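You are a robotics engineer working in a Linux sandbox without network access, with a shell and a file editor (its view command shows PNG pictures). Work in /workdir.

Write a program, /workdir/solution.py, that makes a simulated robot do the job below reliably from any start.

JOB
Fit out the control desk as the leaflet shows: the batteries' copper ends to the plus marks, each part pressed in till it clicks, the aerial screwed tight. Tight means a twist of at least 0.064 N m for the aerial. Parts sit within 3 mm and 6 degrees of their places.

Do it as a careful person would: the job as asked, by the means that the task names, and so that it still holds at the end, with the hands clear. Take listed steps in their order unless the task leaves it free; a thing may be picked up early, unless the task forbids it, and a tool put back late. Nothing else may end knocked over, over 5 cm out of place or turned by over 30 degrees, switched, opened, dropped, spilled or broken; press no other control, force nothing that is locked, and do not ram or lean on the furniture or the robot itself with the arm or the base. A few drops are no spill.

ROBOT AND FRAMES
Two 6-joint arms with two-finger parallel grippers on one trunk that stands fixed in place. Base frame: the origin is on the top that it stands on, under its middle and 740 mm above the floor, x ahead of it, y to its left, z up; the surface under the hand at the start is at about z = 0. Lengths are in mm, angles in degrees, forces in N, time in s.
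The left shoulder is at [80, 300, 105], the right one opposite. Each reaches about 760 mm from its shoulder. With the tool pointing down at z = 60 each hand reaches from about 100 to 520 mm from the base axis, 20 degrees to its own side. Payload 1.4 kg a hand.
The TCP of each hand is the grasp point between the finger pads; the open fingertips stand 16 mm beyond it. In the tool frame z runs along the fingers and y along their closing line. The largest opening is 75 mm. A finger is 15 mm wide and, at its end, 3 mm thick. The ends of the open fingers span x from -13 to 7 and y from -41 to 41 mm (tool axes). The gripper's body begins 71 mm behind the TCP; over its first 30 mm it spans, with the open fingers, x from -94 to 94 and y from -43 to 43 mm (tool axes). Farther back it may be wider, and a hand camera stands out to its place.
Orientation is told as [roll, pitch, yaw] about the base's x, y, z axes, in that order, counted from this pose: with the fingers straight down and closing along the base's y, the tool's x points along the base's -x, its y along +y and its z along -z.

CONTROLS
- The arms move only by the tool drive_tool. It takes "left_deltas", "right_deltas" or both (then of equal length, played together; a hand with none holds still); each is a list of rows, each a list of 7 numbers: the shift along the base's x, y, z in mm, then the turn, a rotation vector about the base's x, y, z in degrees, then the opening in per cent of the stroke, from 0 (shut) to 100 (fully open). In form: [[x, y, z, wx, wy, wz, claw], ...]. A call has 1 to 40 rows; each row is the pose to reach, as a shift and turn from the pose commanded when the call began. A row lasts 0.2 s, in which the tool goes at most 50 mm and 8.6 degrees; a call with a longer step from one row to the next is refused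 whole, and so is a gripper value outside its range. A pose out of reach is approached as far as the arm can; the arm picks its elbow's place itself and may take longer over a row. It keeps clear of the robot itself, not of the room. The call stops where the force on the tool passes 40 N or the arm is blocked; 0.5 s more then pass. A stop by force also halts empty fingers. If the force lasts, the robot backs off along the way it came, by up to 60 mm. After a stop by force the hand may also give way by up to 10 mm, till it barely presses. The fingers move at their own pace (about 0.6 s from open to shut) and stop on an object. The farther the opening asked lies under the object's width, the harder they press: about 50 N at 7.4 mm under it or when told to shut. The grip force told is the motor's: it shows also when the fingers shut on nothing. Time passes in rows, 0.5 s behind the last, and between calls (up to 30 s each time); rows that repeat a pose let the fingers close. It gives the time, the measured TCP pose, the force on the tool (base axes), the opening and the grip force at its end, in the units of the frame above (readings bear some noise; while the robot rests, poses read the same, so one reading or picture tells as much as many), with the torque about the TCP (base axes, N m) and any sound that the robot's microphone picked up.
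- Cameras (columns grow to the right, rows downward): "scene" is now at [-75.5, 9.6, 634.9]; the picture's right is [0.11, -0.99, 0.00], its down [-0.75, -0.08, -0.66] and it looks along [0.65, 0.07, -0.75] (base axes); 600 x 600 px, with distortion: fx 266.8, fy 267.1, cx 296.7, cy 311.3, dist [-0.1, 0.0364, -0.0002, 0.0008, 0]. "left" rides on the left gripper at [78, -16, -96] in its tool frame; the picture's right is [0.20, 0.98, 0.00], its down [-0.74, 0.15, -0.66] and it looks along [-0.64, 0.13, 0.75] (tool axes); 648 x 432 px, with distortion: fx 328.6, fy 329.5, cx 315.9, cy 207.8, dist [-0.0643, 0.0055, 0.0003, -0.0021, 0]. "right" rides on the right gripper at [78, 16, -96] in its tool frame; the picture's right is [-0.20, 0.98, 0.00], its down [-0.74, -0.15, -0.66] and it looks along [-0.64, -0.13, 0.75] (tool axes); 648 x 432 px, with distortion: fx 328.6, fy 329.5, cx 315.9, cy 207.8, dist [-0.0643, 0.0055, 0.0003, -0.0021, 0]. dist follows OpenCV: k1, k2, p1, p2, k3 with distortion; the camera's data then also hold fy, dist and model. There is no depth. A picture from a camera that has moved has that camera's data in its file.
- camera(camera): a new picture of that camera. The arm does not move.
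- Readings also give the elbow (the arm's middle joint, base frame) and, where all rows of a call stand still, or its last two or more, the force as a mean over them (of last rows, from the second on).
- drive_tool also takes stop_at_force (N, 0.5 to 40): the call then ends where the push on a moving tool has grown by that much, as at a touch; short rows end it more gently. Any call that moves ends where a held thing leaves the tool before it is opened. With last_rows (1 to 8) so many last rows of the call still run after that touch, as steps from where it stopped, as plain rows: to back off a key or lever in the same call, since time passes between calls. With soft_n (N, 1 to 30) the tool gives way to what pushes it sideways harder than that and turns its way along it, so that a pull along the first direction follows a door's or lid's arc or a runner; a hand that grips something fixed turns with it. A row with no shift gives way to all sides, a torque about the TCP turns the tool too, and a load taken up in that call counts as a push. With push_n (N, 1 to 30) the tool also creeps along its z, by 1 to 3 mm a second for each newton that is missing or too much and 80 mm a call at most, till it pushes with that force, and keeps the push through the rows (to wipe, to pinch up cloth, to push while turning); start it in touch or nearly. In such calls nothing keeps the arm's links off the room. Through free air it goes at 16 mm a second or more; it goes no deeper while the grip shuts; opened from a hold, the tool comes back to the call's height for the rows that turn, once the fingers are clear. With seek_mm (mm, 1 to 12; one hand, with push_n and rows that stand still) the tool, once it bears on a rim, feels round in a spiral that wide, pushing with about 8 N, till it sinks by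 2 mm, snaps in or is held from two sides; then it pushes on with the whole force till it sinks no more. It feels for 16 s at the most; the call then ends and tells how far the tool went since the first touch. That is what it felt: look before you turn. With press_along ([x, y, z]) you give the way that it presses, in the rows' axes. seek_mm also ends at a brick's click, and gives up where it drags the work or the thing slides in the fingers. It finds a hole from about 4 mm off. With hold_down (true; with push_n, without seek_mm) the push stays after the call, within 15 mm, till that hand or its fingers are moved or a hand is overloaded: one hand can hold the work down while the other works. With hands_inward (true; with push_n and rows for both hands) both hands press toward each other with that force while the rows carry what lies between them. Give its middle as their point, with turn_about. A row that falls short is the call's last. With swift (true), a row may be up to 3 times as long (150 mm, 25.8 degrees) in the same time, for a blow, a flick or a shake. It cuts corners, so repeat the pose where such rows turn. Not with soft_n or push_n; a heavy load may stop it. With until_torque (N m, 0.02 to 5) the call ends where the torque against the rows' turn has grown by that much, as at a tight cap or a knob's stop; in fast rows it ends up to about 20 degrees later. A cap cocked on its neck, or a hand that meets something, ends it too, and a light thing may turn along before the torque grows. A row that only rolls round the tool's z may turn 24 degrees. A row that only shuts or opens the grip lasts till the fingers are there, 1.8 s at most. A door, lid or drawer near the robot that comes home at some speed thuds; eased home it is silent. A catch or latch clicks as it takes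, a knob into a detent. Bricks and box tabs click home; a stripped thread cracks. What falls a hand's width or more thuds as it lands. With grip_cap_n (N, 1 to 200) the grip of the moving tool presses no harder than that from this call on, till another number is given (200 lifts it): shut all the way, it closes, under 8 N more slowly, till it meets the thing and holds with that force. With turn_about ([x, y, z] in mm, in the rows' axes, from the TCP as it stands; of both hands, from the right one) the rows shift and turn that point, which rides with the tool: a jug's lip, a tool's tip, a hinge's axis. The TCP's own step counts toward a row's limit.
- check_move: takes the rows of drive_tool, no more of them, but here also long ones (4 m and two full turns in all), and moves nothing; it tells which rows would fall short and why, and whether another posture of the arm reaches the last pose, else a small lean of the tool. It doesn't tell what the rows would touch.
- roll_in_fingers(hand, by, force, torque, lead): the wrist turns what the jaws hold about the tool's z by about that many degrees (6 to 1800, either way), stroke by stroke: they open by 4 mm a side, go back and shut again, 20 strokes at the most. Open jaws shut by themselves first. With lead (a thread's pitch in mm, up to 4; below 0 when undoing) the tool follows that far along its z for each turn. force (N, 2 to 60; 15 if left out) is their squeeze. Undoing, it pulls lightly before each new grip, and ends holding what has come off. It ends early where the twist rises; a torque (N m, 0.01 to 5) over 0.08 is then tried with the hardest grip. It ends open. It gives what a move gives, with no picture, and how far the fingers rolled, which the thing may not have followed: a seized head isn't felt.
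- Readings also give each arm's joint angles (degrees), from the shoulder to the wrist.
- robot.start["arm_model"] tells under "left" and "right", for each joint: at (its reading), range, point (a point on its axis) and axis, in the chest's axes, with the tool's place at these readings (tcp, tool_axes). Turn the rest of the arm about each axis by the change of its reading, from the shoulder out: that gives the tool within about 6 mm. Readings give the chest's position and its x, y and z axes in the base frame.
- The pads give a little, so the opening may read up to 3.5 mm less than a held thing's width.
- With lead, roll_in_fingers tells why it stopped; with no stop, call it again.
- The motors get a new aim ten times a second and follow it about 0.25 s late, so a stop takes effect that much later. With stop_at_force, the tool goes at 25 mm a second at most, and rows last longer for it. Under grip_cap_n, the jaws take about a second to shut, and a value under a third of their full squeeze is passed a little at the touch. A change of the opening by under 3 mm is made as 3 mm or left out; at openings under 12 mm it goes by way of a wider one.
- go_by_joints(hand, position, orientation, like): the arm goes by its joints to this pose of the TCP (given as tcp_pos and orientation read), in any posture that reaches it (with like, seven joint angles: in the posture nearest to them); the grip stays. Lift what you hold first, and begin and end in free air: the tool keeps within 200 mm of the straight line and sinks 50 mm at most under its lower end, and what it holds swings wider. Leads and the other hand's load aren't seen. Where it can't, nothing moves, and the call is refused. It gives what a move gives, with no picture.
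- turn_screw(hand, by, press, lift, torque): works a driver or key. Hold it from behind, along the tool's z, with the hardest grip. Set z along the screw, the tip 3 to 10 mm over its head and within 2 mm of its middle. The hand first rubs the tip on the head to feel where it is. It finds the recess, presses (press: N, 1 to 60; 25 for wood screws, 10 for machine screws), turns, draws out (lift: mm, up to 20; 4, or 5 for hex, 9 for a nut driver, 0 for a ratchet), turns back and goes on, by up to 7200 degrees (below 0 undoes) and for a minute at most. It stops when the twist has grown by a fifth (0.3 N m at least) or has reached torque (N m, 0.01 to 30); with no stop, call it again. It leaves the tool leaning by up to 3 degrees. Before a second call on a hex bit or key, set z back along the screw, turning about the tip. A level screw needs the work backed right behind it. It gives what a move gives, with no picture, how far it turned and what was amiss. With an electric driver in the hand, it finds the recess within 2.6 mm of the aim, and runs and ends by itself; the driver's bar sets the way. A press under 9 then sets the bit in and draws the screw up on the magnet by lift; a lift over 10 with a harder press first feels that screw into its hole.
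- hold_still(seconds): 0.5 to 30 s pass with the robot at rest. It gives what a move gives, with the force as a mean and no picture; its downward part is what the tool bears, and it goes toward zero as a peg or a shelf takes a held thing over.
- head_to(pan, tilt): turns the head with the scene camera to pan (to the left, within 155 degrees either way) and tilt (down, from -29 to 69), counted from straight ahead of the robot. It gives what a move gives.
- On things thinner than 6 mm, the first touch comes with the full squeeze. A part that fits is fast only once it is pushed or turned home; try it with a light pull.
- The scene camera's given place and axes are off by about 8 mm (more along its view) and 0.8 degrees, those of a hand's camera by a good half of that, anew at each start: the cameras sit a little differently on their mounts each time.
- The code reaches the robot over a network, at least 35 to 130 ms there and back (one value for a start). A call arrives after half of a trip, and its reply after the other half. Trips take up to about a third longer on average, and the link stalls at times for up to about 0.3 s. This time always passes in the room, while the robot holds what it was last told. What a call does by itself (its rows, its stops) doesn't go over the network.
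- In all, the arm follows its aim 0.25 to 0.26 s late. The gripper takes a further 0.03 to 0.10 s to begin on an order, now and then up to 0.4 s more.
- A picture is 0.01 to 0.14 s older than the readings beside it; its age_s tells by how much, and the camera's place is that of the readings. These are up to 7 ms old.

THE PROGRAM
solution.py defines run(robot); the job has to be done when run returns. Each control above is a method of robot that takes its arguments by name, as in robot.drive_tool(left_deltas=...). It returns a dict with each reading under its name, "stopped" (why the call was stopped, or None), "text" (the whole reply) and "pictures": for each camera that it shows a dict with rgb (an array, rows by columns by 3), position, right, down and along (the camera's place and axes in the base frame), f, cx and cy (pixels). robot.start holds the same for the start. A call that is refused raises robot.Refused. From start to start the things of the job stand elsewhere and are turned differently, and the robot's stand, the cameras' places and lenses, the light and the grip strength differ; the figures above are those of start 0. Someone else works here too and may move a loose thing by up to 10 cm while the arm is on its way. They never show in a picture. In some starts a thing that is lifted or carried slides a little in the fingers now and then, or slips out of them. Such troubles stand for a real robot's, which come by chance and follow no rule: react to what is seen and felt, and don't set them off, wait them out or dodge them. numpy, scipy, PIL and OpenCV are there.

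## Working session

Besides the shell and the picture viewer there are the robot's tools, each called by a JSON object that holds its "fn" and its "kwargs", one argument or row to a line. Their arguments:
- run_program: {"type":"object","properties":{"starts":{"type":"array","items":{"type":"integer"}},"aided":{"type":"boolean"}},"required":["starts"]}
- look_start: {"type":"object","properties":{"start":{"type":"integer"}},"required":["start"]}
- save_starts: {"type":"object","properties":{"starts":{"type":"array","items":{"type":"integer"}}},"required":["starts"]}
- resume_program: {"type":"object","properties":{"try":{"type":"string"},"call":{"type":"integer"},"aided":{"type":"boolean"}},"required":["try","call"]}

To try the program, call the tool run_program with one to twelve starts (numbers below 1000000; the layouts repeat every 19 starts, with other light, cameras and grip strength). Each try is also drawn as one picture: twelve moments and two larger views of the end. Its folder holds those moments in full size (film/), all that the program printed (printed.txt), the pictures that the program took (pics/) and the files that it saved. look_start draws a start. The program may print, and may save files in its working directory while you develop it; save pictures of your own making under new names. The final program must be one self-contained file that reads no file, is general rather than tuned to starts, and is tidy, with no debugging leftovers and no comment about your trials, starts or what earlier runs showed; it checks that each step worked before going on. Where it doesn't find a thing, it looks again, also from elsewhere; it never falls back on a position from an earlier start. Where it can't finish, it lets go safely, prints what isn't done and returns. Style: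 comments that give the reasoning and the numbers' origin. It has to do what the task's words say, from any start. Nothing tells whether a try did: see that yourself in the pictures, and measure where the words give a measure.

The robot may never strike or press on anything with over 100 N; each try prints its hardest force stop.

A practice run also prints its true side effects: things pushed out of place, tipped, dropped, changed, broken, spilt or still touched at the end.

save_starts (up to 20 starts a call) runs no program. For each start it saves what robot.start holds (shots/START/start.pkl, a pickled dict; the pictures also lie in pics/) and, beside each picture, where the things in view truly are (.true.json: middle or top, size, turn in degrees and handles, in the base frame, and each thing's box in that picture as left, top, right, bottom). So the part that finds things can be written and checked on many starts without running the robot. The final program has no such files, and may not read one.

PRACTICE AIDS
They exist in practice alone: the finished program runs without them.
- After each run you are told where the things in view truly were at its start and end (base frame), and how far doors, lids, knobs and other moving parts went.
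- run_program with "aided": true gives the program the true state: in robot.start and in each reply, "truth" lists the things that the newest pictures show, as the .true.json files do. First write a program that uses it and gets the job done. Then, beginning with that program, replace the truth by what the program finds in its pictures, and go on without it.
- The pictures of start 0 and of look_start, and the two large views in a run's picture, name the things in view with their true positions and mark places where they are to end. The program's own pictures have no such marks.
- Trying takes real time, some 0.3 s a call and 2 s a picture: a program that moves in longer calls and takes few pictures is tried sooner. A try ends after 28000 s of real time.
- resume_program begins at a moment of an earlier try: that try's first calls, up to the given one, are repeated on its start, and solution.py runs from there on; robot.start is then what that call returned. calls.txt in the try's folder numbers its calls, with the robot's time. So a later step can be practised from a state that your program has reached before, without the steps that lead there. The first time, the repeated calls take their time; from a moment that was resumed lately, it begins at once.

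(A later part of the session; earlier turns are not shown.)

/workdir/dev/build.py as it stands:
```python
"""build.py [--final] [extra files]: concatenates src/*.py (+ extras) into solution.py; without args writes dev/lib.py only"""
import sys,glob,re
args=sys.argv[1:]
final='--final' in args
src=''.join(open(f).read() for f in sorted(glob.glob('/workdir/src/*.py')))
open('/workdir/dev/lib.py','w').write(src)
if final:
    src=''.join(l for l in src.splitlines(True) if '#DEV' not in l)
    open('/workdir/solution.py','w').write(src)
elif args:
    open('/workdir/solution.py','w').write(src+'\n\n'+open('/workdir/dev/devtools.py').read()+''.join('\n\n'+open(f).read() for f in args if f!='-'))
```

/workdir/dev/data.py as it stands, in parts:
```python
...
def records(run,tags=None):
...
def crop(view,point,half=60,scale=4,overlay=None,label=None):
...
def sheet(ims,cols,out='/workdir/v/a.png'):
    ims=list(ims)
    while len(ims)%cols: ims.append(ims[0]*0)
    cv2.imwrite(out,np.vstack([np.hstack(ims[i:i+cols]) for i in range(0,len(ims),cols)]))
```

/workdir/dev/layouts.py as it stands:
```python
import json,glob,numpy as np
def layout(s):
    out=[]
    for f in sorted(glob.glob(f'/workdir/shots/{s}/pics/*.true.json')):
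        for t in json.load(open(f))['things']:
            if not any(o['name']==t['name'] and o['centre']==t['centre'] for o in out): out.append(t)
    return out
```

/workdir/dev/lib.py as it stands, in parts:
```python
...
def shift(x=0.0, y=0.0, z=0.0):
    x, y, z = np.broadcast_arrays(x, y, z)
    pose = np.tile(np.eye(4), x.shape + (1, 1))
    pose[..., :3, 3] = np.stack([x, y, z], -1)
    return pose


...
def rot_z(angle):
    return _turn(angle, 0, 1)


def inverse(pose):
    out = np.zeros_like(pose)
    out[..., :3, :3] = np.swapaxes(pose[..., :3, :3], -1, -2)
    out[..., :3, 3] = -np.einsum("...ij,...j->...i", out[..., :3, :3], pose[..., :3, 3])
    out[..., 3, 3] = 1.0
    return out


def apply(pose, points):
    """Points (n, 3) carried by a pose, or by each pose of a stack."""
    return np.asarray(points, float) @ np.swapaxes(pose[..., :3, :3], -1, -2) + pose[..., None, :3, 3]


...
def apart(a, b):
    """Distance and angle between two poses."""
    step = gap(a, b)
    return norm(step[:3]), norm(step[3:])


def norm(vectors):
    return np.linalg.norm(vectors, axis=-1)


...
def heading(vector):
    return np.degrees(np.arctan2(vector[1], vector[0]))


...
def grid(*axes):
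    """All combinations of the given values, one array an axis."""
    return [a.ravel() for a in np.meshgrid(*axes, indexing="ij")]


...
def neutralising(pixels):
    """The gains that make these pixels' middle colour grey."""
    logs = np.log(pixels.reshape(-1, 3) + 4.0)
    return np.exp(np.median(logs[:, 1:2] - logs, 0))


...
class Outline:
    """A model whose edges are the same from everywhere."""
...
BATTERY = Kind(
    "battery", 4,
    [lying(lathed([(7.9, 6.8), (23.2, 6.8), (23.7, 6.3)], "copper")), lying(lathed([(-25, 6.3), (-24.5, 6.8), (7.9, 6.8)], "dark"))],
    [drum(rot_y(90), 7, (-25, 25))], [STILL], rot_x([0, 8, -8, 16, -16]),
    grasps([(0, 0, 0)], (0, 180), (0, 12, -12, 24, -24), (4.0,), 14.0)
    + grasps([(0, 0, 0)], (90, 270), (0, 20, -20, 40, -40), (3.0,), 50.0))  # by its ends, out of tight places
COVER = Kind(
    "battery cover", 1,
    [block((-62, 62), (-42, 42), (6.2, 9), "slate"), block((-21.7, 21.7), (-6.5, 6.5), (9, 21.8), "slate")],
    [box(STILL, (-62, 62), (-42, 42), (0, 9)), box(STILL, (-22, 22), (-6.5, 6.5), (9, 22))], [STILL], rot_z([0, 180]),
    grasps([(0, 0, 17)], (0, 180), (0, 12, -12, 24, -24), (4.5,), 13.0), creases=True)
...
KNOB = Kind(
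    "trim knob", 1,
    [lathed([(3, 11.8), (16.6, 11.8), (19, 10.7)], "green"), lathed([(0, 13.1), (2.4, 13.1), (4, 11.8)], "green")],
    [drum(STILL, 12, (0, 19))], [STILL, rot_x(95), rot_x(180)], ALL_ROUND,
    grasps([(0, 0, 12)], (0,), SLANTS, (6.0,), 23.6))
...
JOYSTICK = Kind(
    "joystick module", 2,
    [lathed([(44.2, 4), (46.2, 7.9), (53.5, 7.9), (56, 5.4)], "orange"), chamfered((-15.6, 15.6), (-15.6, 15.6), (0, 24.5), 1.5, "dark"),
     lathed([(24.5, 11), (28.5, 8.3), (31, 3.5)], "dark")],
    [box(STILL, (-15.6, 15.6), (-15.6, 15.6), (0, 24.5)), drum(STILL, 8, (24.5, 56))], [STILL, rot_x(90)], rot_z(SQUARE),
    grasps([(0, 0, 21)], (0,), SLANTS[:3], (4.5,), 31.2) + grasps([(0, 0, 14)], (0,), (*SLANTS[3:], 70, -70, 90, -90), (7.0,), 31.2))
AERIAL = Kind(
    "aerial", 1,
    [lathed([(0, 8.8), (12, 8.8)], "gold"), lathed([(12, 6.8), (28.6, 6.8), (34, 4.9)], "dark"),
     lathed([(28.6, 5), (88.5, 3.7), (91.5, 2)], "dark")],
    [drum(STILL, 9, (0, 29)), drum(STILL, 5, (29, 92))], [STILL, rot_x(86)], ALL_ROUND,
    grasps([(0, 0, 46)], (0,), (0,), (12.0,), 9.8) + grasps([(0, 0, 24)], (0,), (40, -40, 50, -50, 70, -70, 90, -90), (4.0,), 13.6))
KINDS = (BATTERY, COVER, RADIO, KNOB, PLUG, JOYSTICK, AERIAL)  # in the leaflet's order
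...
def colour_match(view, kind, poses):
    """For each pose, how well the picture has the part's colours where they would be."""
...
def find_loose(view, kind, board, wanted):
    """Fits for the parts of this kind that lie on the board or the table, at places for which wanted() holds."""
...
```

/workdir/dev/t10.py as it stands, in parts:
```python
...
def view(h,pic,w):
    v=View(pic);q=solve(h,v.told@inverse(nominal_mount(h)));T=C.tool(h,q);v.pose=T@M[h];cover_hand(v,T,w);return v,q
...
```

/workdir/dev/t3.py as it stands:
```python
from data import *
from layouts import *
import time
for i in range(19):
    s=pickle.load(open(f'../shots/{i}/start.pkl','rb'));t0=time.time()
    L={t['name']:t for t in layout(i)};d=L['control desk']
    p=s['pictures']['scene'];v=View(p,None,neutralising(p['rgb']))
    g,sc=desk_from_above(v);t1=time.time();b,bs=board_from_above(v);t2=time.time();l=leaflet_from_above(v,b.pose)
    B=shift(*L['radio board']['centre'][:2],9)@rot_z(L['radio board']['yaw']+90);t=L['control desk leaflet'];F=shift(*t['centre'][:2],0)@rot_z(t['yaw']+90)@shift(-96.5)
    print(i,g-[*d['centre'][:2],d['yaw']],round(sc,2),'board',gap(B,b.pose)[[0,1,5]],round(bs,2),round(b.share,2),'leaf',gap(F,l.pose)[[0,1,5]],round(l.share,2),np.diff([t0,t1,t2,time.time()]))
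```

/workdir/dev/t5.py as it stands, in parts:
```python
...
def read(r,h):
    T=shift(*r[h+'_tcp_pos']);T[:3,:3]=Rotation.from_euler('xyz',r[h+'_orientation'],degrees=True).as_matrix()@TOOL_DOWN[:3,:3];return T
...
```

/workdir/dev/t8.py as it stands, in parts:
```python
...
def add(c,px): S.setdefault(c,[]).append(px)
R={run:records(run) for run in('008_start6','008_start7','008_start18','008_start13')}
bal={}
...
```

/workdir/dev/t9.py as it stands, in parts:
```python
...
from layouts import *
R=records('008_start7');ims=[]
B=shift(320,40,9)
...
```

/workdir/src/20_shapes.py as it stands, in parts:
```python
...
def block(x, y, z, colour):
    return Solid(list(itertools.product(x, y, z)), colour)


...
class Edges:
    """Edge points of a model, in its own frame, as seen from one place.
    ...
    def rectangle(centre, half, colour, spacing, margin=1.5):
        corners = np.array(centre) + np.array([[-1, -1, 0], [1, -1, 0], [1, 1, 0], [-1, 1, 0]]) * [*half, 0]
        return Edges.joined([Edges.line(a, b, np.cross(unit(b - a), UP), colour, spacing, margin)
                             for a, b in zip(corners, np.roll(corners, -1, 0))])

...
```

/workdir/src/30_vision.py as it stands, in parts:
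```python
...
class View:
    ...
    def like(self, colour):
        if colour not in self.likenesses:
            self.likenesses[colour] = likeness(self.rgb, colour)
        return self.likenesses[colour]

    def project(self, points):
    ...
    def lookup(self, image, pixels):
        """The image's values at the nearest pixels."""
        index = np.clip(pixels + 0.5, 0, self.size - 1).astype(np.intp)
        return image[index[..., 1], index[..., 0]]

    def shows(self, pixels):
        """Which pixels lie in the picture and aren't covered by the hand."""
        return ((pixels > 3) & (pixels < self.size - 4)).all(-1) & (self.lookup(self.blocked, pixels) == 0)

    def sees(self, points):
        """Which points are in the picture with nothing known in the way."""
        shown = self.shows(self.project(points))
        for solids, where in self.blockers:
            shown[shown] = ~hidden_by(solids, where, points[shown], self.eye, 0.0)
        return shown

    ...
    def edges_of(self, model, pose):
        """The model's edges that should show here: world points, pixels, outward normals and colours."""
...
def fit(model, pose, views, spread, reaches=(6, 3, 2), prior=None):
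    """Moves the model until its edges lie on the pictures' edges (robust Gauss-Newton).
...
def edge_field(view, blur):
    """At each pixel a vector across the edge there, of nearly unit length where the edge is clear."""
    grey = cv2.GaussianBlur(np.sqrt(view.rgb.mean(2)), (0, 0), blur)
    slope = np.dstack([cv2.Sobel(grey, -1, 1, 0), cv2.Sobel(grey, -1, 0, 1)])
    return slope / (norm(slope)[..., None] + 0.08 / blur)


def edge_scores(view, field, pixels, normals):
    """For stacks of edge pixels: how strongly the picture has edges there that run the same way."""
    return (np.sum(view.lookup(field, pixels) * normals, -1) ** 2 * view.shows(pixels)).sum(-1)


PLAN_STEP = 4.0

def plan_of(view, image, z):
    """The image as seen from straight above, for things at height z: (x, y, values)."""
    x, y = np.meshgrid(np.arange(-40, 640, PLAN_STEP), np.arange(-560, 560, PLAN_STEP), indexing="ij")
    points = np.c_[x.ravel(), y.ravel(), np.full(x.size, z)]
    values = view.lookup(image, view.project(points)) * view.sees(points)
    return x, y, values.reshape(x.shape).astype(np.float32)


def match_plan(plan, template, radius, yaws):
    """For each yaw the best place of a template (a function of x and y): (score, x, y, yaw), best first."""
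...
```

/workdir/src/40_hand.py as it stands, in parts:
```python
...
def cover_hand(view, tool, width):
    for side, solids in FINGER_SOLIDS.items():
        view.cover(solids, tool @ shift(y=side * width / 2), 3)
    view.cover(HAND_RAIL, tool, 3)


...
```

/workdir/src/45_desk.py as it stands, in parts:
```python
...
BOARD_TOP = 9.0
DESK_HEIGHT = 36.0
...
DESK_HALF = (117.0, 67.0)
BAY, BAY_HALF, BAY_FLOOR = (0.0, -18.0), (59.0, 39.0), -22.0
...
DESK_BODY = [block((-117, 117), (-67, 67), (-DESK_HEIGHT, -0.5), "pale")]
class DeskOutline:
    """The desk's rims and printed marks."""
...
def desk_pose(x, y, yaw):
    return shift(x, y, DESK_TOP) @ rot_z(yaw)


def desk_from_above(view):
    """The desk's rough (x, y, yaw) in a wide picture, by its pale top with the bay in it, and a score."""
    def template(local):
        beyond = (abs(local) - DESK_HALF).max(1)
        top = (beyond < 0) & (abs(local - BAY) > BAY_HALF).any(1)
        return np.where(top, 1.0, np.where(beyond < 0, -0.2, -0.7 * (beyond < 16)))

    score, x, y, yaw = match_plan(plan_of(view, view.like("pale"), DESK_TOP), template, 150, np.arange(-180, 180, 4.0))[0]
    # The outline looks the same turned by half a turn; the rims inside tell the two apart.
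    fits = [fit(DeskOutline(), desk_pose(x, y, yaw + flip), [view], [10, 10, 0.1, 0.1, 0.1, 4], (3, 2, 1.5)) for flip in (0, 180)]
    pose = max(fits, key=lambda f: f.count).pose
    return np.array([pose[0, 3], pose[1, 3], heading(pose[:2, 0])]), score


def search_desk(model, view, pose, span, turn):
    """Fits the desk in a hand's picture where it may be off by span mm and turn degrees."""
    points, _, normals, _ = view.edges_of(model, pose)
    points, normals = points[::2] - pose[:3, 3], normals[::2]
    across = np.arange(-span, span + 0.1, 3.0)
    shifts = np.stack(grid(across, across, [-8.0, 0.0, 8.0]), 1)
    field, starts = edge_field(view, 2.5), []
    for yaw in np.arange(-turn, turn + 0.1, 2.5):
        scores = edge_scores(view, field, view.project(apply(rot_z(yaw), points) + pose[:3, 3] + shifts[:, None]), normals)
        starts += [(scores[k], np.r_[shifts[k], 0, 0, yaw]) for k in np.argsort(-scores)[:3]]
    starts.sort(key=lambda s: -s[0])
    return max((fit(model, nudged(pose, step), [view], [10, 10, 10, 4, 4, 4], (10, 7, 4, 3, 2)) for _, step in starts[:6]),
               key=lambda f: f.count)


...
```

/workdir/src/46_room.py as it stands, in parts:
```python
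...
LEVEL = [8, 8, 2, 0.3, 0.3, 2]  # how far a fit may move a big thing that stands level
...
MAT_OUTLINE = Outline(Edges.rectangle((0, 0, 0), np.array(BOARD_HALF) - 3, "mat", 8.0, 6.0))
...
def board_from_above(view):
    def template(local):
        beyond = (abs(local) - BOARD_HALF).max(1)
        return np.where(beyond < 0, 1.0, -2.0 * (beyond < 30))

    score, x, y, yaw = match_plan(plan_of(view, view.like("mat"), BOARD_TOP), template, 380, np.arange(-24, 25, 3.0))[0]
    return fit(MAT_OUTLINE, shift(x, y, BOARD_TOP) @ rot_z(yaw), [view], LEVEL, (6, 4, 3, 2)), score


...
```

View /workdir/v/b.png

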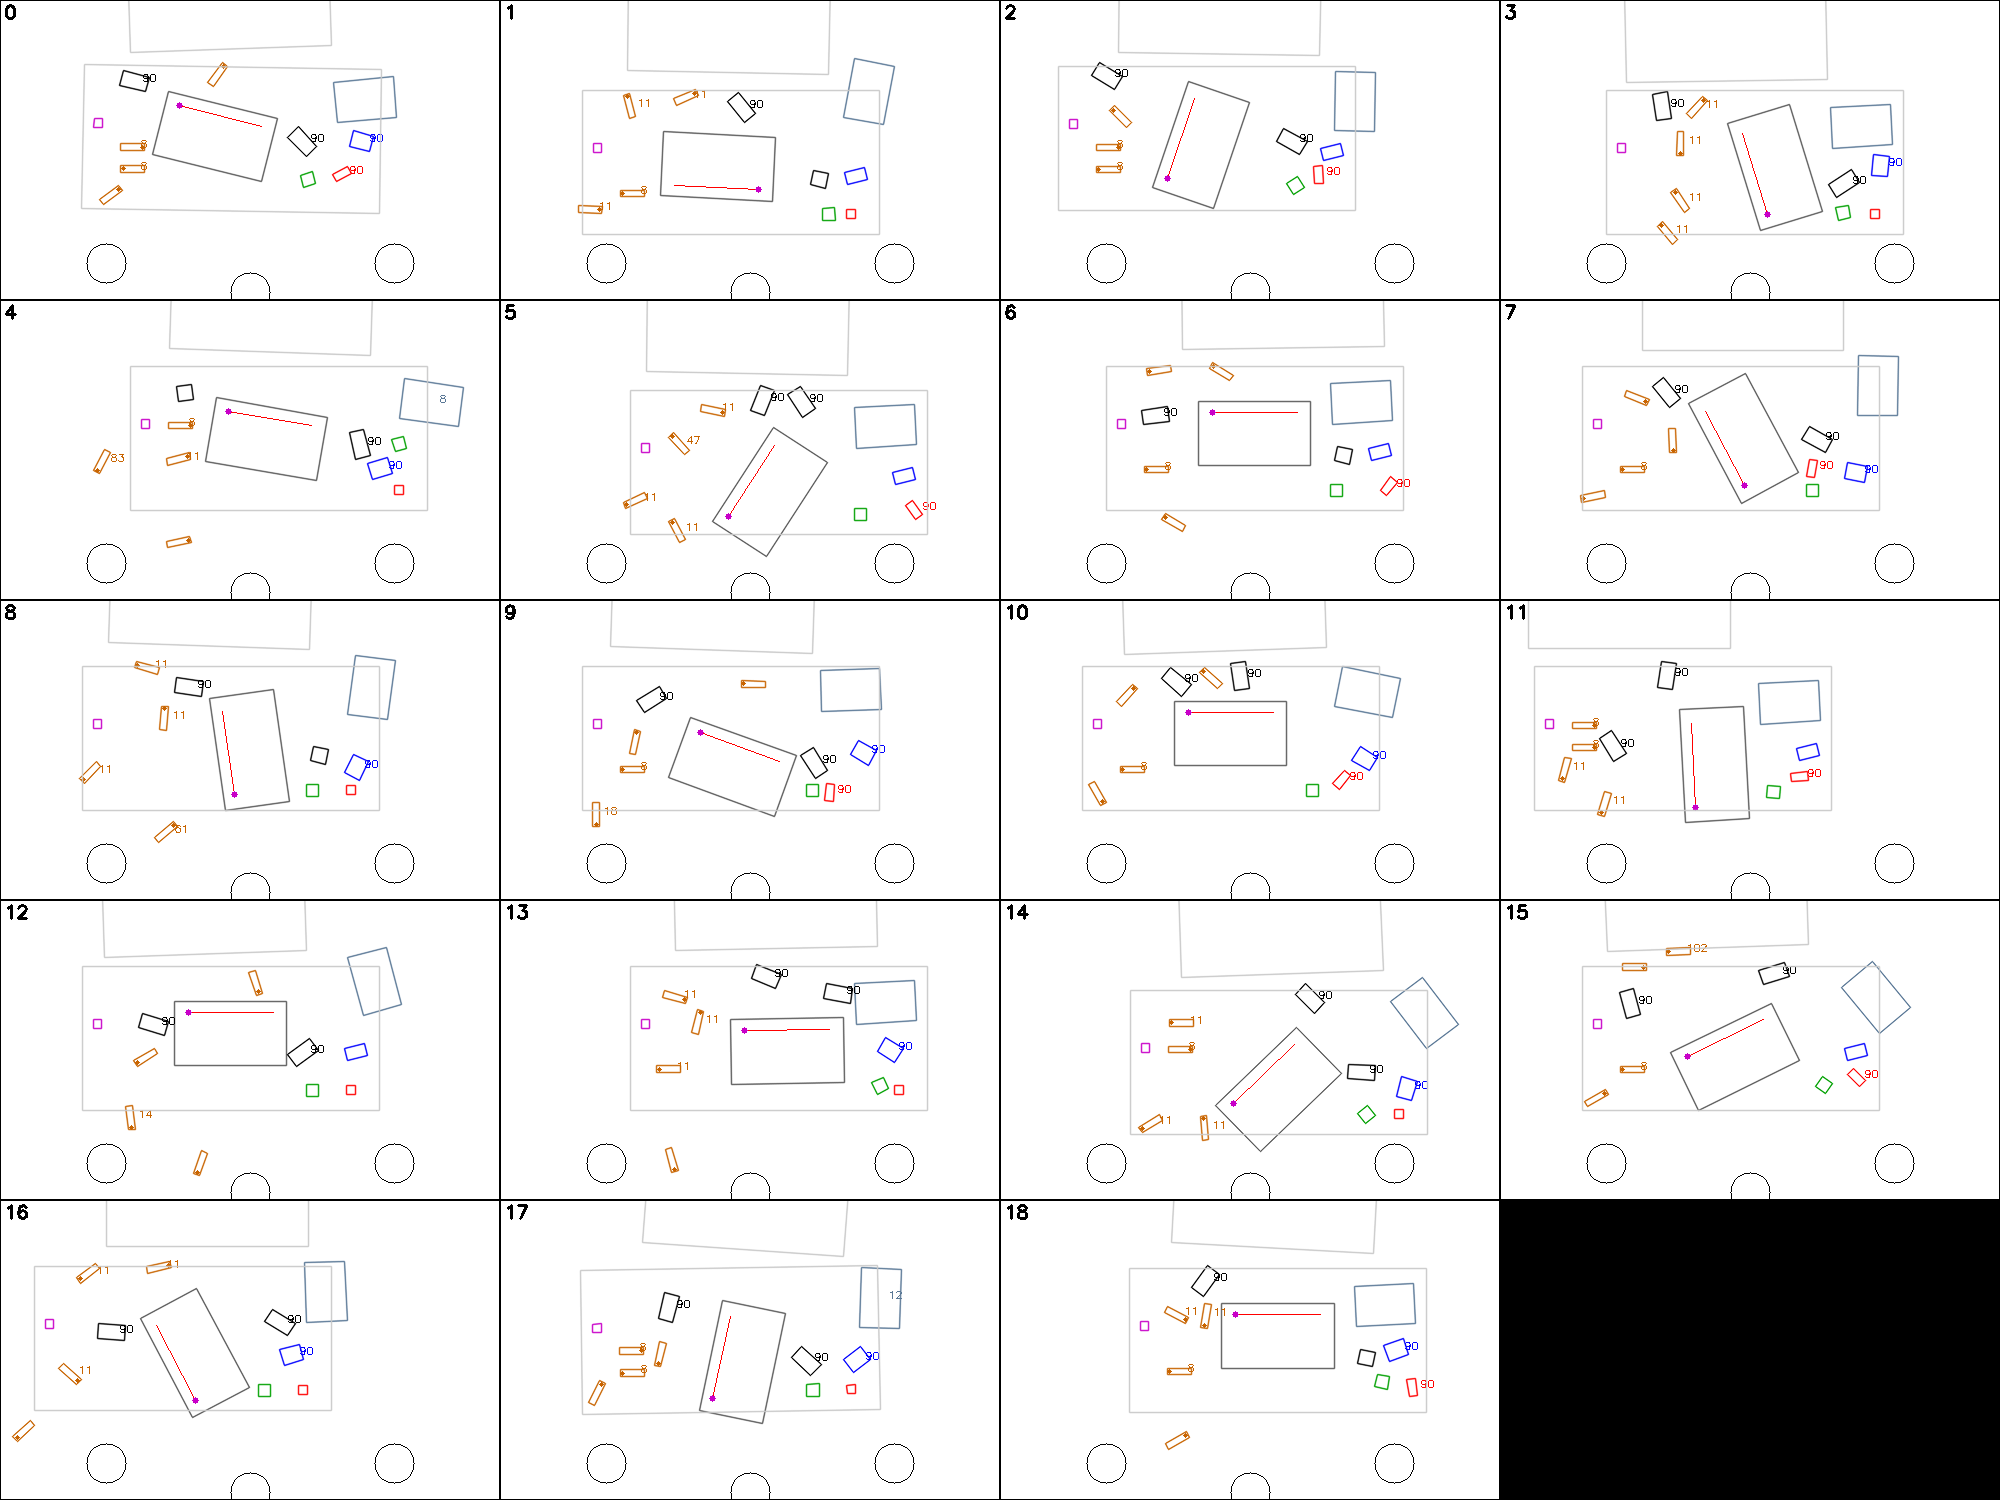

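View /workdir/v/a.png

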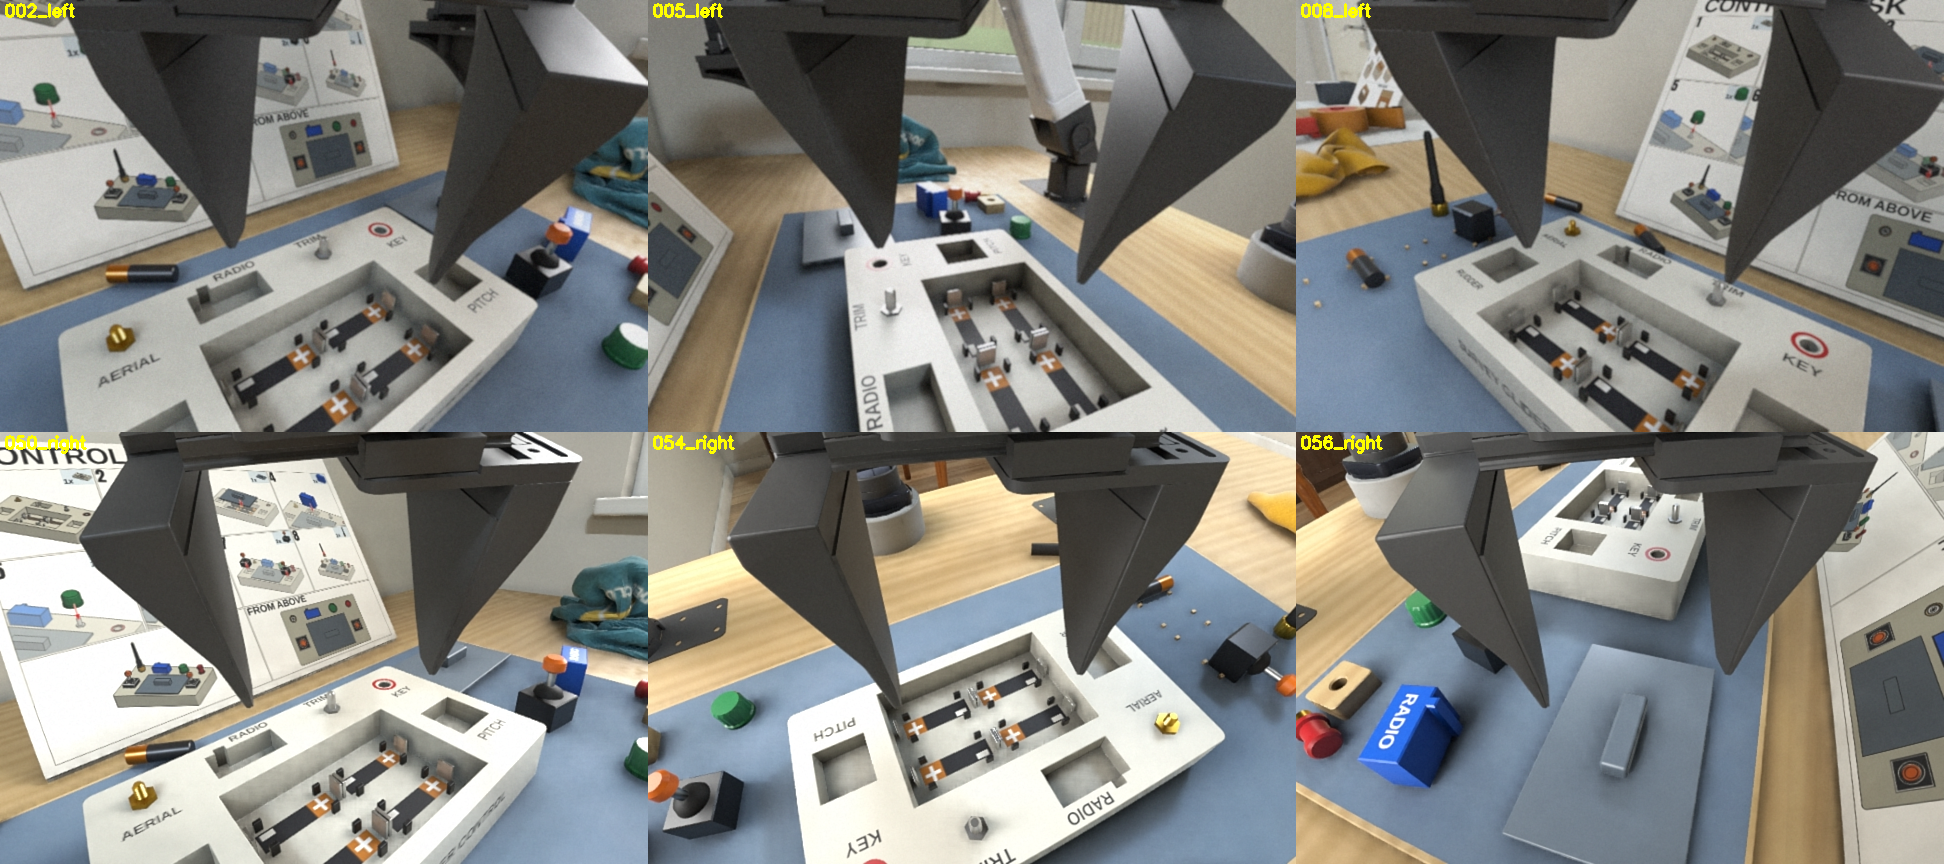

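```bash
cd /workdir && python3 - <<'E'
import re
p='src/30_vision.py';s=open(p).read()
i=s.index('PLAN_STEP = 4.0')
s=s[:i]+'''def match_plan(view, image, frame, extent, template, yaws):
    """Slides a template (weights as a function of x and y) over the image as seen from straight above.

    frame: the level plane that is searched; extent: the ranges of its x and y. Gives the best pose and its score.
    """
    step = 4.0
    x, y = np.meshgrid(*[np.arange(*span, step) for span in extent], indexing="ij")
    points = apply(frame, np.c_[x.ravel(), y.ravel(), np.zeros(x.size)])
    plan = (view.lookup(image, view.project(points)) * view.sees(points)).reshape(x.shape).astype(np.float32)
    reach = np.arange(-x.shape[0] // 2, x.shape[0] // 2 + 1) * step
    around = np.c_[(*grid(reach, reach), np.zeros(len(reach) ** 2))]
    found = []
    for yaw in yaws:
        weights = template(apply(rot_z(-yaw), around)[:, :2]).reshape(len(reach), -1).astype(np.float32)
        match = cv2.filter2D(plan, -1, weights / weights.clip(0).sum(), borderType=cv2.BORDER_CONSTANT)
        found.append((match.max(), x.flat[match.argmax()], y.flat[match.argmax()], yaw))
    score, x, y, yaw = max(found)
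    return frame @ shift(x, y) @ rot_z(yaw), score
'''
s=s.replace("reach = np.arange(-x.shape[0] // 2, x.shape[0] // 2 + 1) * step","reach = np.arange(-(len(x) // 2), len(x) // 2 + 1) * step")
open(p,'w').write(s)
p='src/45_desk.py';s=open(p).read()
a=s.index('def desk_from_above');b=s.index('def search_desk')
s=s[:a]+'''def desk_from_above(view, board):
    """The desk's rough (x, y, yaw) in a wide picture, by its pale top with the bay in it, and a score."""
    def template(local):
        beyond = (abs(local) - DESK_HALF).max(1)
        top = (beyond < 0) & (abs(local - BAY) > BAY_HALF).any(1)
        return np.where(top, 1.0, np.where(beyond < 0, -0.2, -0.7 * (beyond < 16)))

    # The search ends short of the board's far edge, as the leaflet behind it is pale too.
    pose, score = match_plan(view, view.like("pale"), board @ shift(z=DESK_HEIGHT), ((-230, 130), (-310, 310)),
                             template, np.arange(0, 360, 4.0))
    # The outline looks the same turned by half a turn; the rims inside tell the two apart.
    pose = desk_pose(*pose[:2, 3], heading(pose[:2, 0]))
    fits = [fit(DeskOutline(), pose @ rot_z(flip), [view], [10, 10, 0.1, 0.1, 0.1, 4], (3, 2, 1.5)) for flip in (0, 180)]
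    pose = max(fits, key=lambda f: f.count).pose
    return np.array([*pose[:2, 3], heading(pose[:2, 0])]), score


'''+s[b:]
open(p,'w').write(s)
p='src/46_room.py';s=open(p).read()
s=s.replace('''    score, x, y, yaw = match_plan(plan_of(view, view.like("mat"), BOARD_TOP), template, 380, np.arange(-24, 25, 3.0))[0]
    return fit(MAT_OUTLINE, shift(x, y, BOARD_TOP) @ rot_z(yaw), [view], LEVEL, (6, 4, 3, 2)), score''','''    pose, score = match_plan(view, view.like("mat"), shift(z=BOARD_TOP), ((-80, 680), (-560, 560)), template, np.arange(-24, 25, 3.0))
    return fit(MAT_OUTLINE, pose, [view], LEVEL, (6, 4, 3, 2)), score''')
open(p,'w').write(s)
p='dev/t3.py';s=open(p).read()
s=s.replace("g,sc=desk_from_above(v);t1=time.time();b,bs=board_from_above(v);","b,bs=board_from_above(v);t1=time.time();g,sc=desk_from_above(v,b.pose);")
open(p,'w').write(s)
E
python3 dev/build.py && cd dev && python3 t3.py
```

```text
0 [ 0.8  3.  -0.1] 0.77 board [-4.8  1.3  0.3] 0.72 0.87 leaf [-4.6  0.7  0.1] 0.87 [0.7 1.2 1. ]
1 [ 3.2 16.   0.4] 0.76 board [10.1 16.5  0. ] 0.64 0.73 leaf [ 8.5 18.6 -0.5] 1.0 [0.6 1.1 0.7]
2 [-9.5 -0.3  0.4] 0.77 board [-4.5 -3.4 -0.2] 0.66 0.7 leaf [-6.1 -1.5  0.3] 0.96 [0.5 1.1 0.7]
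3 [ 1.8  2.9 -0.8] 0.73 board [ 4.4  3.5 -0.6] 0.69 0.9 leaf [ 5.   1.3 -0.7] 0.94 [0.5 0.9 0.3]
4 [ 2.5 -4.5 -0.2] 0.72 board [ 1.3 -4.7 -0.1] 0.65 0.85 leaf [-0.1 -5.5  0.2] 0.96 [0.5 1.2 0.8]
5 [-4.4 -4.5 -0.2] 0.79 board [-3.2 -4.8  0.1] 0.7 0.79 leaf [-3.8 -3.3  0.1] 1.0 [0.5 1.  0.3]
6 [-1.5 -1.4 -0.1] 0.74 board [-3.7 -1.  -0.2] 0.72 0.94 leaf [-2.5 -0.7  0.1] 0.8 [0.5 1.  0.7]
7 [  4.9 -13.    0.7] 0.78 board [14.2 -8.4  0.6] 0.65 0.79 leaf [14.3 -6.2  0.9] 0.98 [0.5 0.9 0.3]
8 [ 8.3 -6.9 -0. ] 0.72 board [ 7.3 -7.7  0. ] 0.67 0.83 leaf [10.9 -9.  -0.2] 0.82 [0.6 1.1 0.7]
9 [ 2.  -2.8 -0.5] 0.72 board [ 6.6 -1.9 -0. ] 0.66 0.8 leaf [ 7.8 -4.6  0.2] 0.82 [0.6 1.  0.3]
10 [-8.2 -8.6 -0.1] 0.73 board [ -6.2 -13.5  -0.1] 0.65 0.56 leaf [-2.7 -5.2 -0.1] 0.98 [0.5 1.  0.3]
11 [17.6 -6.6 -0.4] 0.78 board [15.9 -8.9 -0.2] 0.67 0.66 leaf [22.5  2.7 -0.2] 0.72 [0.5 0.9 0.7]
12 [2.3 8.  0.8] 0.73 board [0.9 7.8 0.7] 0.66 0.81 leaf [4.3 7.8 0.8] 0.84 [0.5 1.  0.4]
13 [-0.3  9.4 -0.9] 0.67 board [ 1.9 10.6 -1.2] 0.7 0.75 leaf [ 3.6  6.7 -1.2] 0.79 [0.5 0.9 0.7]
14 [-9.1 -3.6 -0. ] 0.79 board [-6.1 -7.   0.3] 0.65 0.64 leaf [-6.5 -2.4  0.1] 0.95 [0.5 1.  0.3]
15 [-2.5  2.8 -0.8] 0.71 board [-0.9  4.3 -0.4] 0.67 0.79 leaf [ 3.4  2.1 -1.4] 0.77 [0.5 1.  0.7]
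16 [1.9 6.9 0.1] 0.74 board [ 2.   7.2 -0.2] 0.65 0.66 leaf [ 7.   2.9 -0.1] 0.81 [0.5 1.  0.3]
17 [-9.5 -3.9 -0.7] 0.76 board [-12.   -5.1  -0.9] 0.69 0.62 leaf [-10.4  -9.3  -0.6] 0.98 [0.5 1.  0.7]
18 [-23.8   3.3 180.1] 0.7 board [ 2.1  3.2 -0.9] 0.62 0.92 leaf [ 1.9  2.3 -1.2] 0.92 [0.6 1.2 0.8]
```

```bash
cd /workdir/dev && cat > t11.py <<'E'
from data import *
from layouts import *
import time
K={k.name:k for k in KINDS}
def board_of(s):
    L={t['name']:t for t in layout(s%19)};return shift(*L['radio board']['centre'][:2],9)@rot_z(L['radio board']['yaw']+90)
run=sys.argv[1];s=int(run.split('start')[1]);R=records(run);B=board_of(s)
end=[k for t,k in R if t=='end'][0];desk=desk_pose(*end['cal'][18:])
bal={}
for t,k in R:
    if t=='desk' and k['hand'] not in bal:
        v=k['view'];pts=apply(k['fit'],np.c_[(*grid(np.arange(-110,111,10.),[-62,26,62]),np.zeros(69))])
        cover_hand(v,v.pose@inverse(end['mounts'][k['hand']]),75);px=v.project(pts);bal[k['hand']]=neutralising(v.lookup(v.picture['rgb'],px[v.shows(px)]))
ims=[]
for t,k in R:
    if t!='part': continue
    v=k['view'];v.balance=np.float32(bal[k['hand']]);th=k['thing'];kind=K[th['name']]
    cover_hand(v,v.pose@inverse(end['mounts'][k['hand']]),k['width']);v.blockers=[(DESK_BODY,desk)]
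    t0=time.time();F=find_loose(v,kind,B,lambda p:norm(p[...,:2]-th['centre'][:2])<70);t1=time.time()-t0
    F.sort(key=lambda f:-f.score)
    ov=[];lab=f'{v.n} none'
    for f in F[:1]:
        m=apply(f.pose,[kind.middle])[0];print(v.n,kind.name,len(F),m-th['centre'],'up',f.pose[2,:3].round(2),th.get('tilt'),'share %.2f col %.2f score %.2f'%(f.share,colour_match(v,kind,f.pose),f.score),[round(g.score,2) for g in F[1:]],'%.2fs'%t1)
        ov=[(v.edges_of(kind.shape,f.pose)[1],(0,255,255))];lab=f'{v.n} {f.score:.2f}'
    if not F: print(v.n,kind.name,'none')
    h=110 if kind in(COVER,AERIAL) else 60
    ims.append(crop(v,th['centre'],h,110/h,ov,lab))
sheet(ims,8)
E
python3 t11.py 008_start6
```

```text
4 battery 1 [-0.2 -0.  -2.8] up [-0. -0.  1.] 0 share 0.81 col 0.88 score 0.81 [] 0.05s
5 battery 1 [ 2.4  0.2 -2.8] up [ 0. -0.  1.] 0 share 0.96 col 0.96 score 0.96 [] 0.04s
6 aerial none
7 aerial 1 [ 2.4  1.  -3.4] up [-0. -0.  1.] 0 share 0.68 col 0.82 score 0.68 [] 0.07s
8 aerial 1 [ 3.  -1.2 -3.2] up [ 0. -0.  1.] 0 share 0.88 col 0.82 score 0.88 [] 0.07s
9 aerial 1 [ 2.5  0.7 -3.9] up [0. 0. 1.] 0 share 0.91 col 0.82 score 0.91 [] 0.07s
19 battery cover 1 [-5.7 -5.7 -2.7] up [ 0. -0.  1.] 0 share 0.88 col 0.78 score 0.88 [] 0.31s
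20 battery cover 1 [-6.2 -5.5 -1.2] up [-0. -0.  1.] 0 share 0.69 col 0.74 score 0.69 [] 0.32s
21 battery cover 1 [-5.  -7.2 -2.3] up [-0.  0.  1.] 0 share 0.75 col 0.93 score 0.75 [] 0.33s
22 battery cover 1 [-5.6 -6.  -2. ] up [ 0. -0.  1.] 0 share 0.89 col 0.95 score 0.89 [] 0.36s
23 radio module 1 [-5.1  2.9  8.5] up [ 1.  0. -0.] 0 share 0.37 col 0.79 score 0.34 [] 0.40s
24 radio module 1 [-6.2 -4.1 -5.2] up [0. 0. 1.] 0 share 0.87 col 0.88 score 0.87 [] 0.42s
25 radio module 1 [-5.7 -4.5 -2.4] up [ 0.  0. -1.] 0 share 0.81 col 0.89 score 0.73 [] 0.45s
26 radio module 1 [-10.2  -6.2  -2.4] up [-0.  0. -1.] 0 share 0.79 col 0.88 score 0.71 [] 0.43s
27 trim knob 1 [-4.1 -4.2 -3.7] up [ 0. -0.  1.] 0 share 0.86 col 0.98 score 0.86 [] 0.09s
28 trim knob 1 [-5.  -4.5 -3.2] up [-0.  0.  1.] 0 share 0.96 col 0.98 score 0.96 [] 0.09s
29 trim knob 1 [-5.9 -3.6 -3.6] up [0. 0. 1.] 0 share 0.91 col 0.98 score 0.91 [] 0.09s
30 trim knob 1 [-5.8 -3.2 -3.5] up [ 0. -0.  1.] 0 share 0.94 col 0.98 score 0.94 [] 0.09s
31 arming plug 1 [-6.6 -4.4 -4.6] up [-0.   1.  -0.1] 90 share 0.59 col 0.87 score 0.59 [] 0.11s
32 arming plug 1 [-6.1 -2.  -0.2] up [ 0.   1.  -0.1] 90 share 0.46 col 0.72 score 0.45 [] 0.12s
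33 arming plug 1 [-5.6 -4.4 -4.1] up [-0.   1.  -0.1] 90 share 0.55 col 0.88 score 0.55 [] 0.08s
34 arming plug 1 [-6.  -6.4  0.2] up [ 0.   1.  -0.1] 90 share 0.39 col 0.69 score 0.36 [] 0.12s
35 joystick module 1 [-5.  -4.2 -3.6] up [-0.  0.  1.] 0 share 0.94 col 0.83 score 0.94 [] 0.09s
36 joystick module 1 [-3.5 -3.8 -3.8] up [-0. -0.  1.] 0 share 0.92 col 0.93 score 0.92 [] 0.10s
37 joystick module none
38 joystick module 1 [-5.3 -2.7 -2.8] up [-0. -0.  1.] 0 share 0.86 col 0.74 score 0.85 [] 0.12s
```

View /workdir/v/a.png

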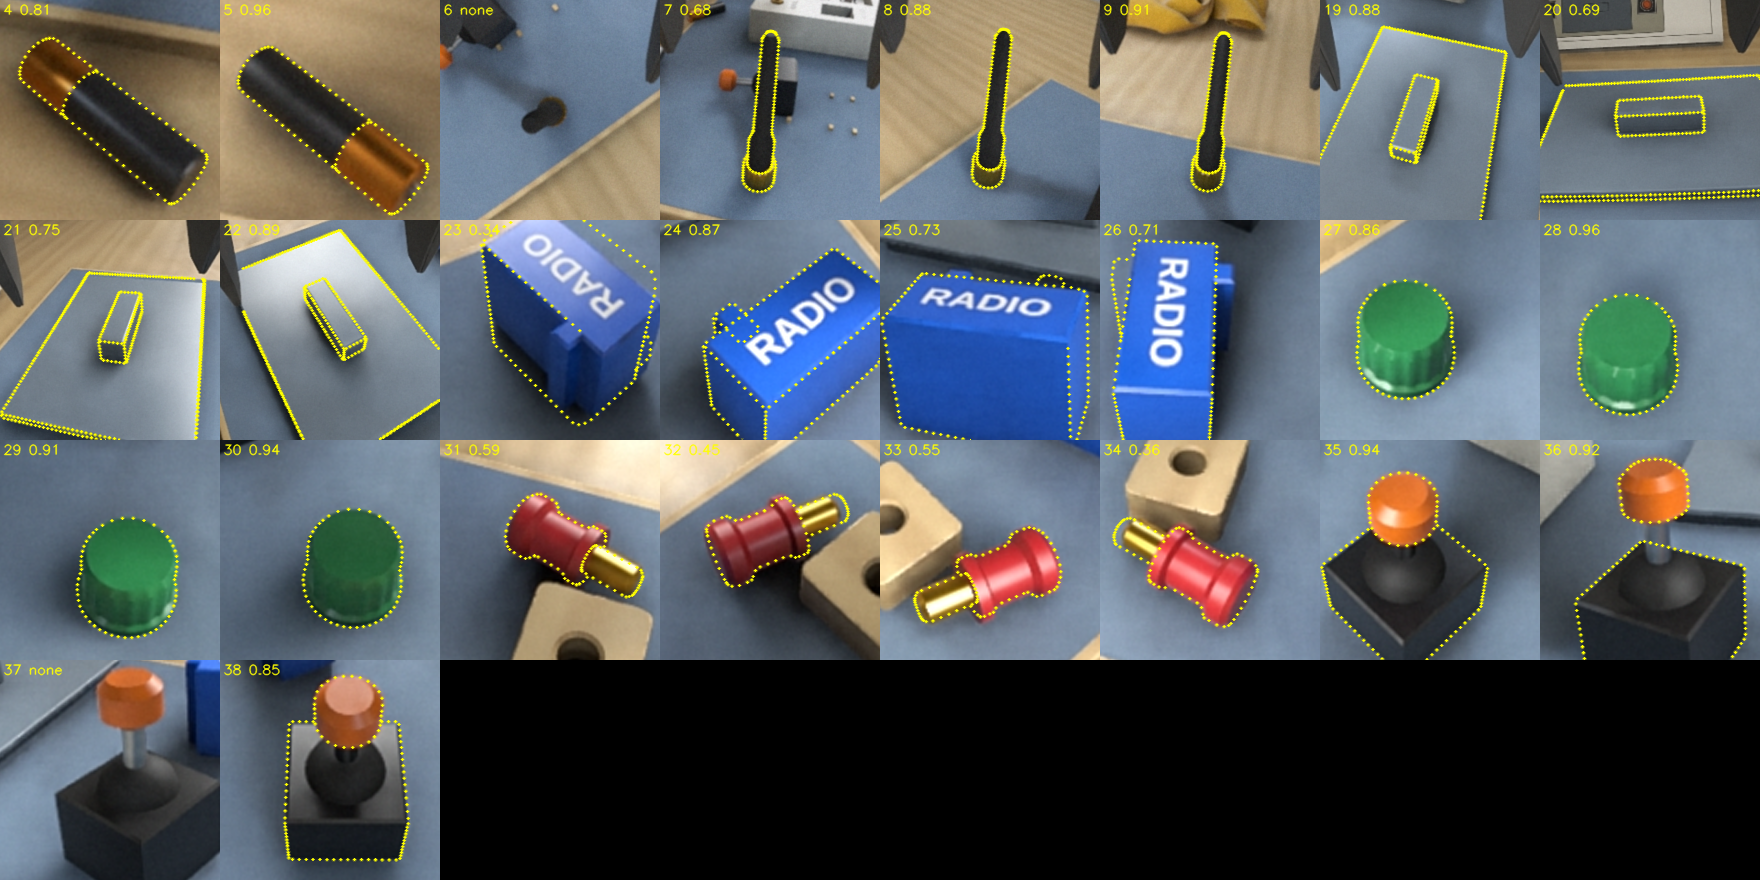

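```bash
cd /workdir/dev && cat >> data.py <<'E'
K={k.name:k for k in KINDS}
def board_of(s):
    from layouts import layout
    L={t['name']:t for t in layout(s%19)};return shift(*L['radio board']['centre'][:2],9)@rot_z(L['radio board']['yaw']+90)
def prepared(run):
    s=int(run.split('start')[1]);R=records(run);B=board_of(s)
    end=[k for t,k in R if t=='end'][0];desk=desk_pose(*end['cal'][18:]);bal={}
    for t,k in R:
        if 'view' not in k: continue
        v=k['view'];cover_hand(v,v.pose@inverse(end['mounts'][k['hand']]),k['width'])
        if t=='desk' and k['hand'] not in bal:
            pts=apply(k['fit'],np.c_[(*grid(np.arange(-110,111,10.),[-62,26,62]),np.zeros(69))])
            px=v.project(pts);bal[k['hand']]=neutralising(v.lookup(v.picture['rgb'],px[v.shows(px)]))
        v.balance=np.float32(bal[k['hand']])
    return R,B,desk
E
cat > t12.py <<'E'
from data import *
for run in('008_start6','008_start7','008_start13','008_start18'):
  R,B,desk=prepared(run)
  for t,k in R:
    if t not in('desk','socket'): continue
    v=k['view'];D=search_desk(DeskOutline(),v,k.get('fit',desk),3,0)
    if D.count<150: continue
    # lower rim of the desk, for several heights
    out=[]
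    for h in np.arange(33,43,.5):
        E=Outline(Edges.rectangle((0,0,-h),DESK_HALF,'any',4.,8.));v.blockers=[([block((-116,116),(-66,66),(-h+.5,-1),'pale')],D.pose)]
        p,px,n,c=v.edges_of(E,D.pose)
        out.append(edge_scores(v,edge_field(v,.7),px,n) if len(p) else 0)
    v.blockers=[]
    print(run,t,v.n,round(D.count),'best h',np.arange(33,43,.5)[np.argmax(out)],round(max(out)),end=' ')
    v.pose=desk@inverse(D.pose)@v.pose;v.blockers=[(DESK_BODY,desk)]
    for kind in(KNOB,JOYSTICK,BATTERY):
        for f in find_loose(v,kind,B,lambda p:norm(p-v.eye)<300):
            if f.score>.8:
                g=fit(kind.shape,f.pose,[v],[10,10,10,1,1,10],(2,2));print(kind.name[:4],round(apply(g.pose,kind.shape.corners)[:,2].min(),1),end=' ')
    print()
E
python3 t12.py; grep -h -A12 '"control desk"' ../shots/6/pics/000_scene.true.json | tr -d ' \n' | cut -c1-400
```

```text
008_start6 desk 1 328 best h 35.5 13 batt 6.6 
008_start6 desk 2 298 best h 33.0 0 
008_start6 desk 3 357 best h 35.0 13 
008_start6 socket 11 302 best h 36.0 49 batt 8.6 
008_start6 socket 12 329 best h 37.5 35 
008_start6 socket 13 202 best h 33.0 0 batt 5.4 
008_start6 socket 14 333 best h 36.5 13 batt 5.5 
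008_start6 socket 15 337 best h 33.0 0 
008_start6 desk 16 371 best h 35.0 16 
008_start6 desk 17 338 best h 35.0 11 
008_start6 desk 18 362 best h 38.0 23 
008_start6 socket 39 227 best h 33.0 0 
008_start6 socket 40 338 best h 33.0 0 
008_start6 socket 41 298 best h 35.0 21 
008_start6 socket 42 167 best h 33.0 0 trim 7.0 
008_start6 socket 43 158 best h 33.0 0 
008_start6 socket 44 302 best h 35.0 21 trim 7.1 
008_start7 desk 1 364 best h 33.5 5 
008_start7 desk 2 312 best h 33.0 0 batt 6.7 
008_start7 desk 3 310 best h 33.0 0 batt 7.6 
008_start7 socket 8 198 best h 38.5 0 batt 6.1 
008_start7 socket 9 279 best h 35.5 52 trim 6.9 
008_start7 socket 10 328 best h 36.5 31 joys 6.6 batt 5.5 
008_start7 socket 11 233 best h 33.0 0 
008_start7 socket 12 245 best h 33.0 0 
008_start7 socket 13 340 best h 33.0 0 batt 6.9 
008_start7 desk 14 348 best h 33.0 0 batt 8.4 
008_start7 desk 15 354 best h 36.0 12 
008_start7 desk 16 384 best h 35.0 13 
008_start7 socket 28 344 best h 36.0 27 joys 6.7 
008_start7 socket 29 249 best h 33.0 0 
008_start13 desk 1 314 best h 33.0 2 
008_start13 desk 2 336 best h 35.5 32 
008_start13 desk 3 327 best h 35.0 5 
008_start13 desk 11 282 best h 33.0 0 joys 5.3 
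008_start13 desk 12 289 best h 33.0 0 
008_start13 desk 13 289 best h 33.0 0 
008_start18 desk 1 327 best h 37.5 20 
008_start18 desk 2 334 best h 33.0 0 
008_start18 desk 3 351 best h 35.5 10 
008_start18 socket 11 304 best h 36.0 46 
008_start18 socket 12 313 best h 37.0 36 
008_start18 socket 13 217 best h 33.0 0 joys 4.9 
008_start18 socket 14 276 best h 34.0 19 
008_start18 socket 15 326 best h 33.0 0 
008_start18 desk 16 355 best h 33.0 0 batt 6.4 
008_start18 desk 17 331 best h 35.5 26 
008_start18 desk 18 348 best h 33.0 0 
008_start18 socket 35 340 best h 36.0 37 
008_start18 socket 36 208 best h 33.0 0 
008_start18 socket 38 317 best h 35.5 53 
008_start18 socket 39 314 best h 35.0 16 
008_start18 socket 40 225 best h 37.5 7 
{"time_s":0.0,"things":[{"name":"controldesk","centre":[330.0,-10.0,35.0],"size":[234.0,134.0,52.0],"yaw":-90.0,"tilt":0,"foot_top_z":[9.0,61.0],"box":[250,301,349,353]},{"name":"battery","centre":[145.0,159.0,7.0],"size":[50.0,14.0,14.0],"yaw":59.0,"tilt":0,"foot_top_z":[0.0,14.0],"box":[214,392,235,409]},{"name":"battery","centre":[255.0,195.0,16.0],"size":[50.0,14.0,14.0],"yaw":90.0,"tilt":8,"f
```

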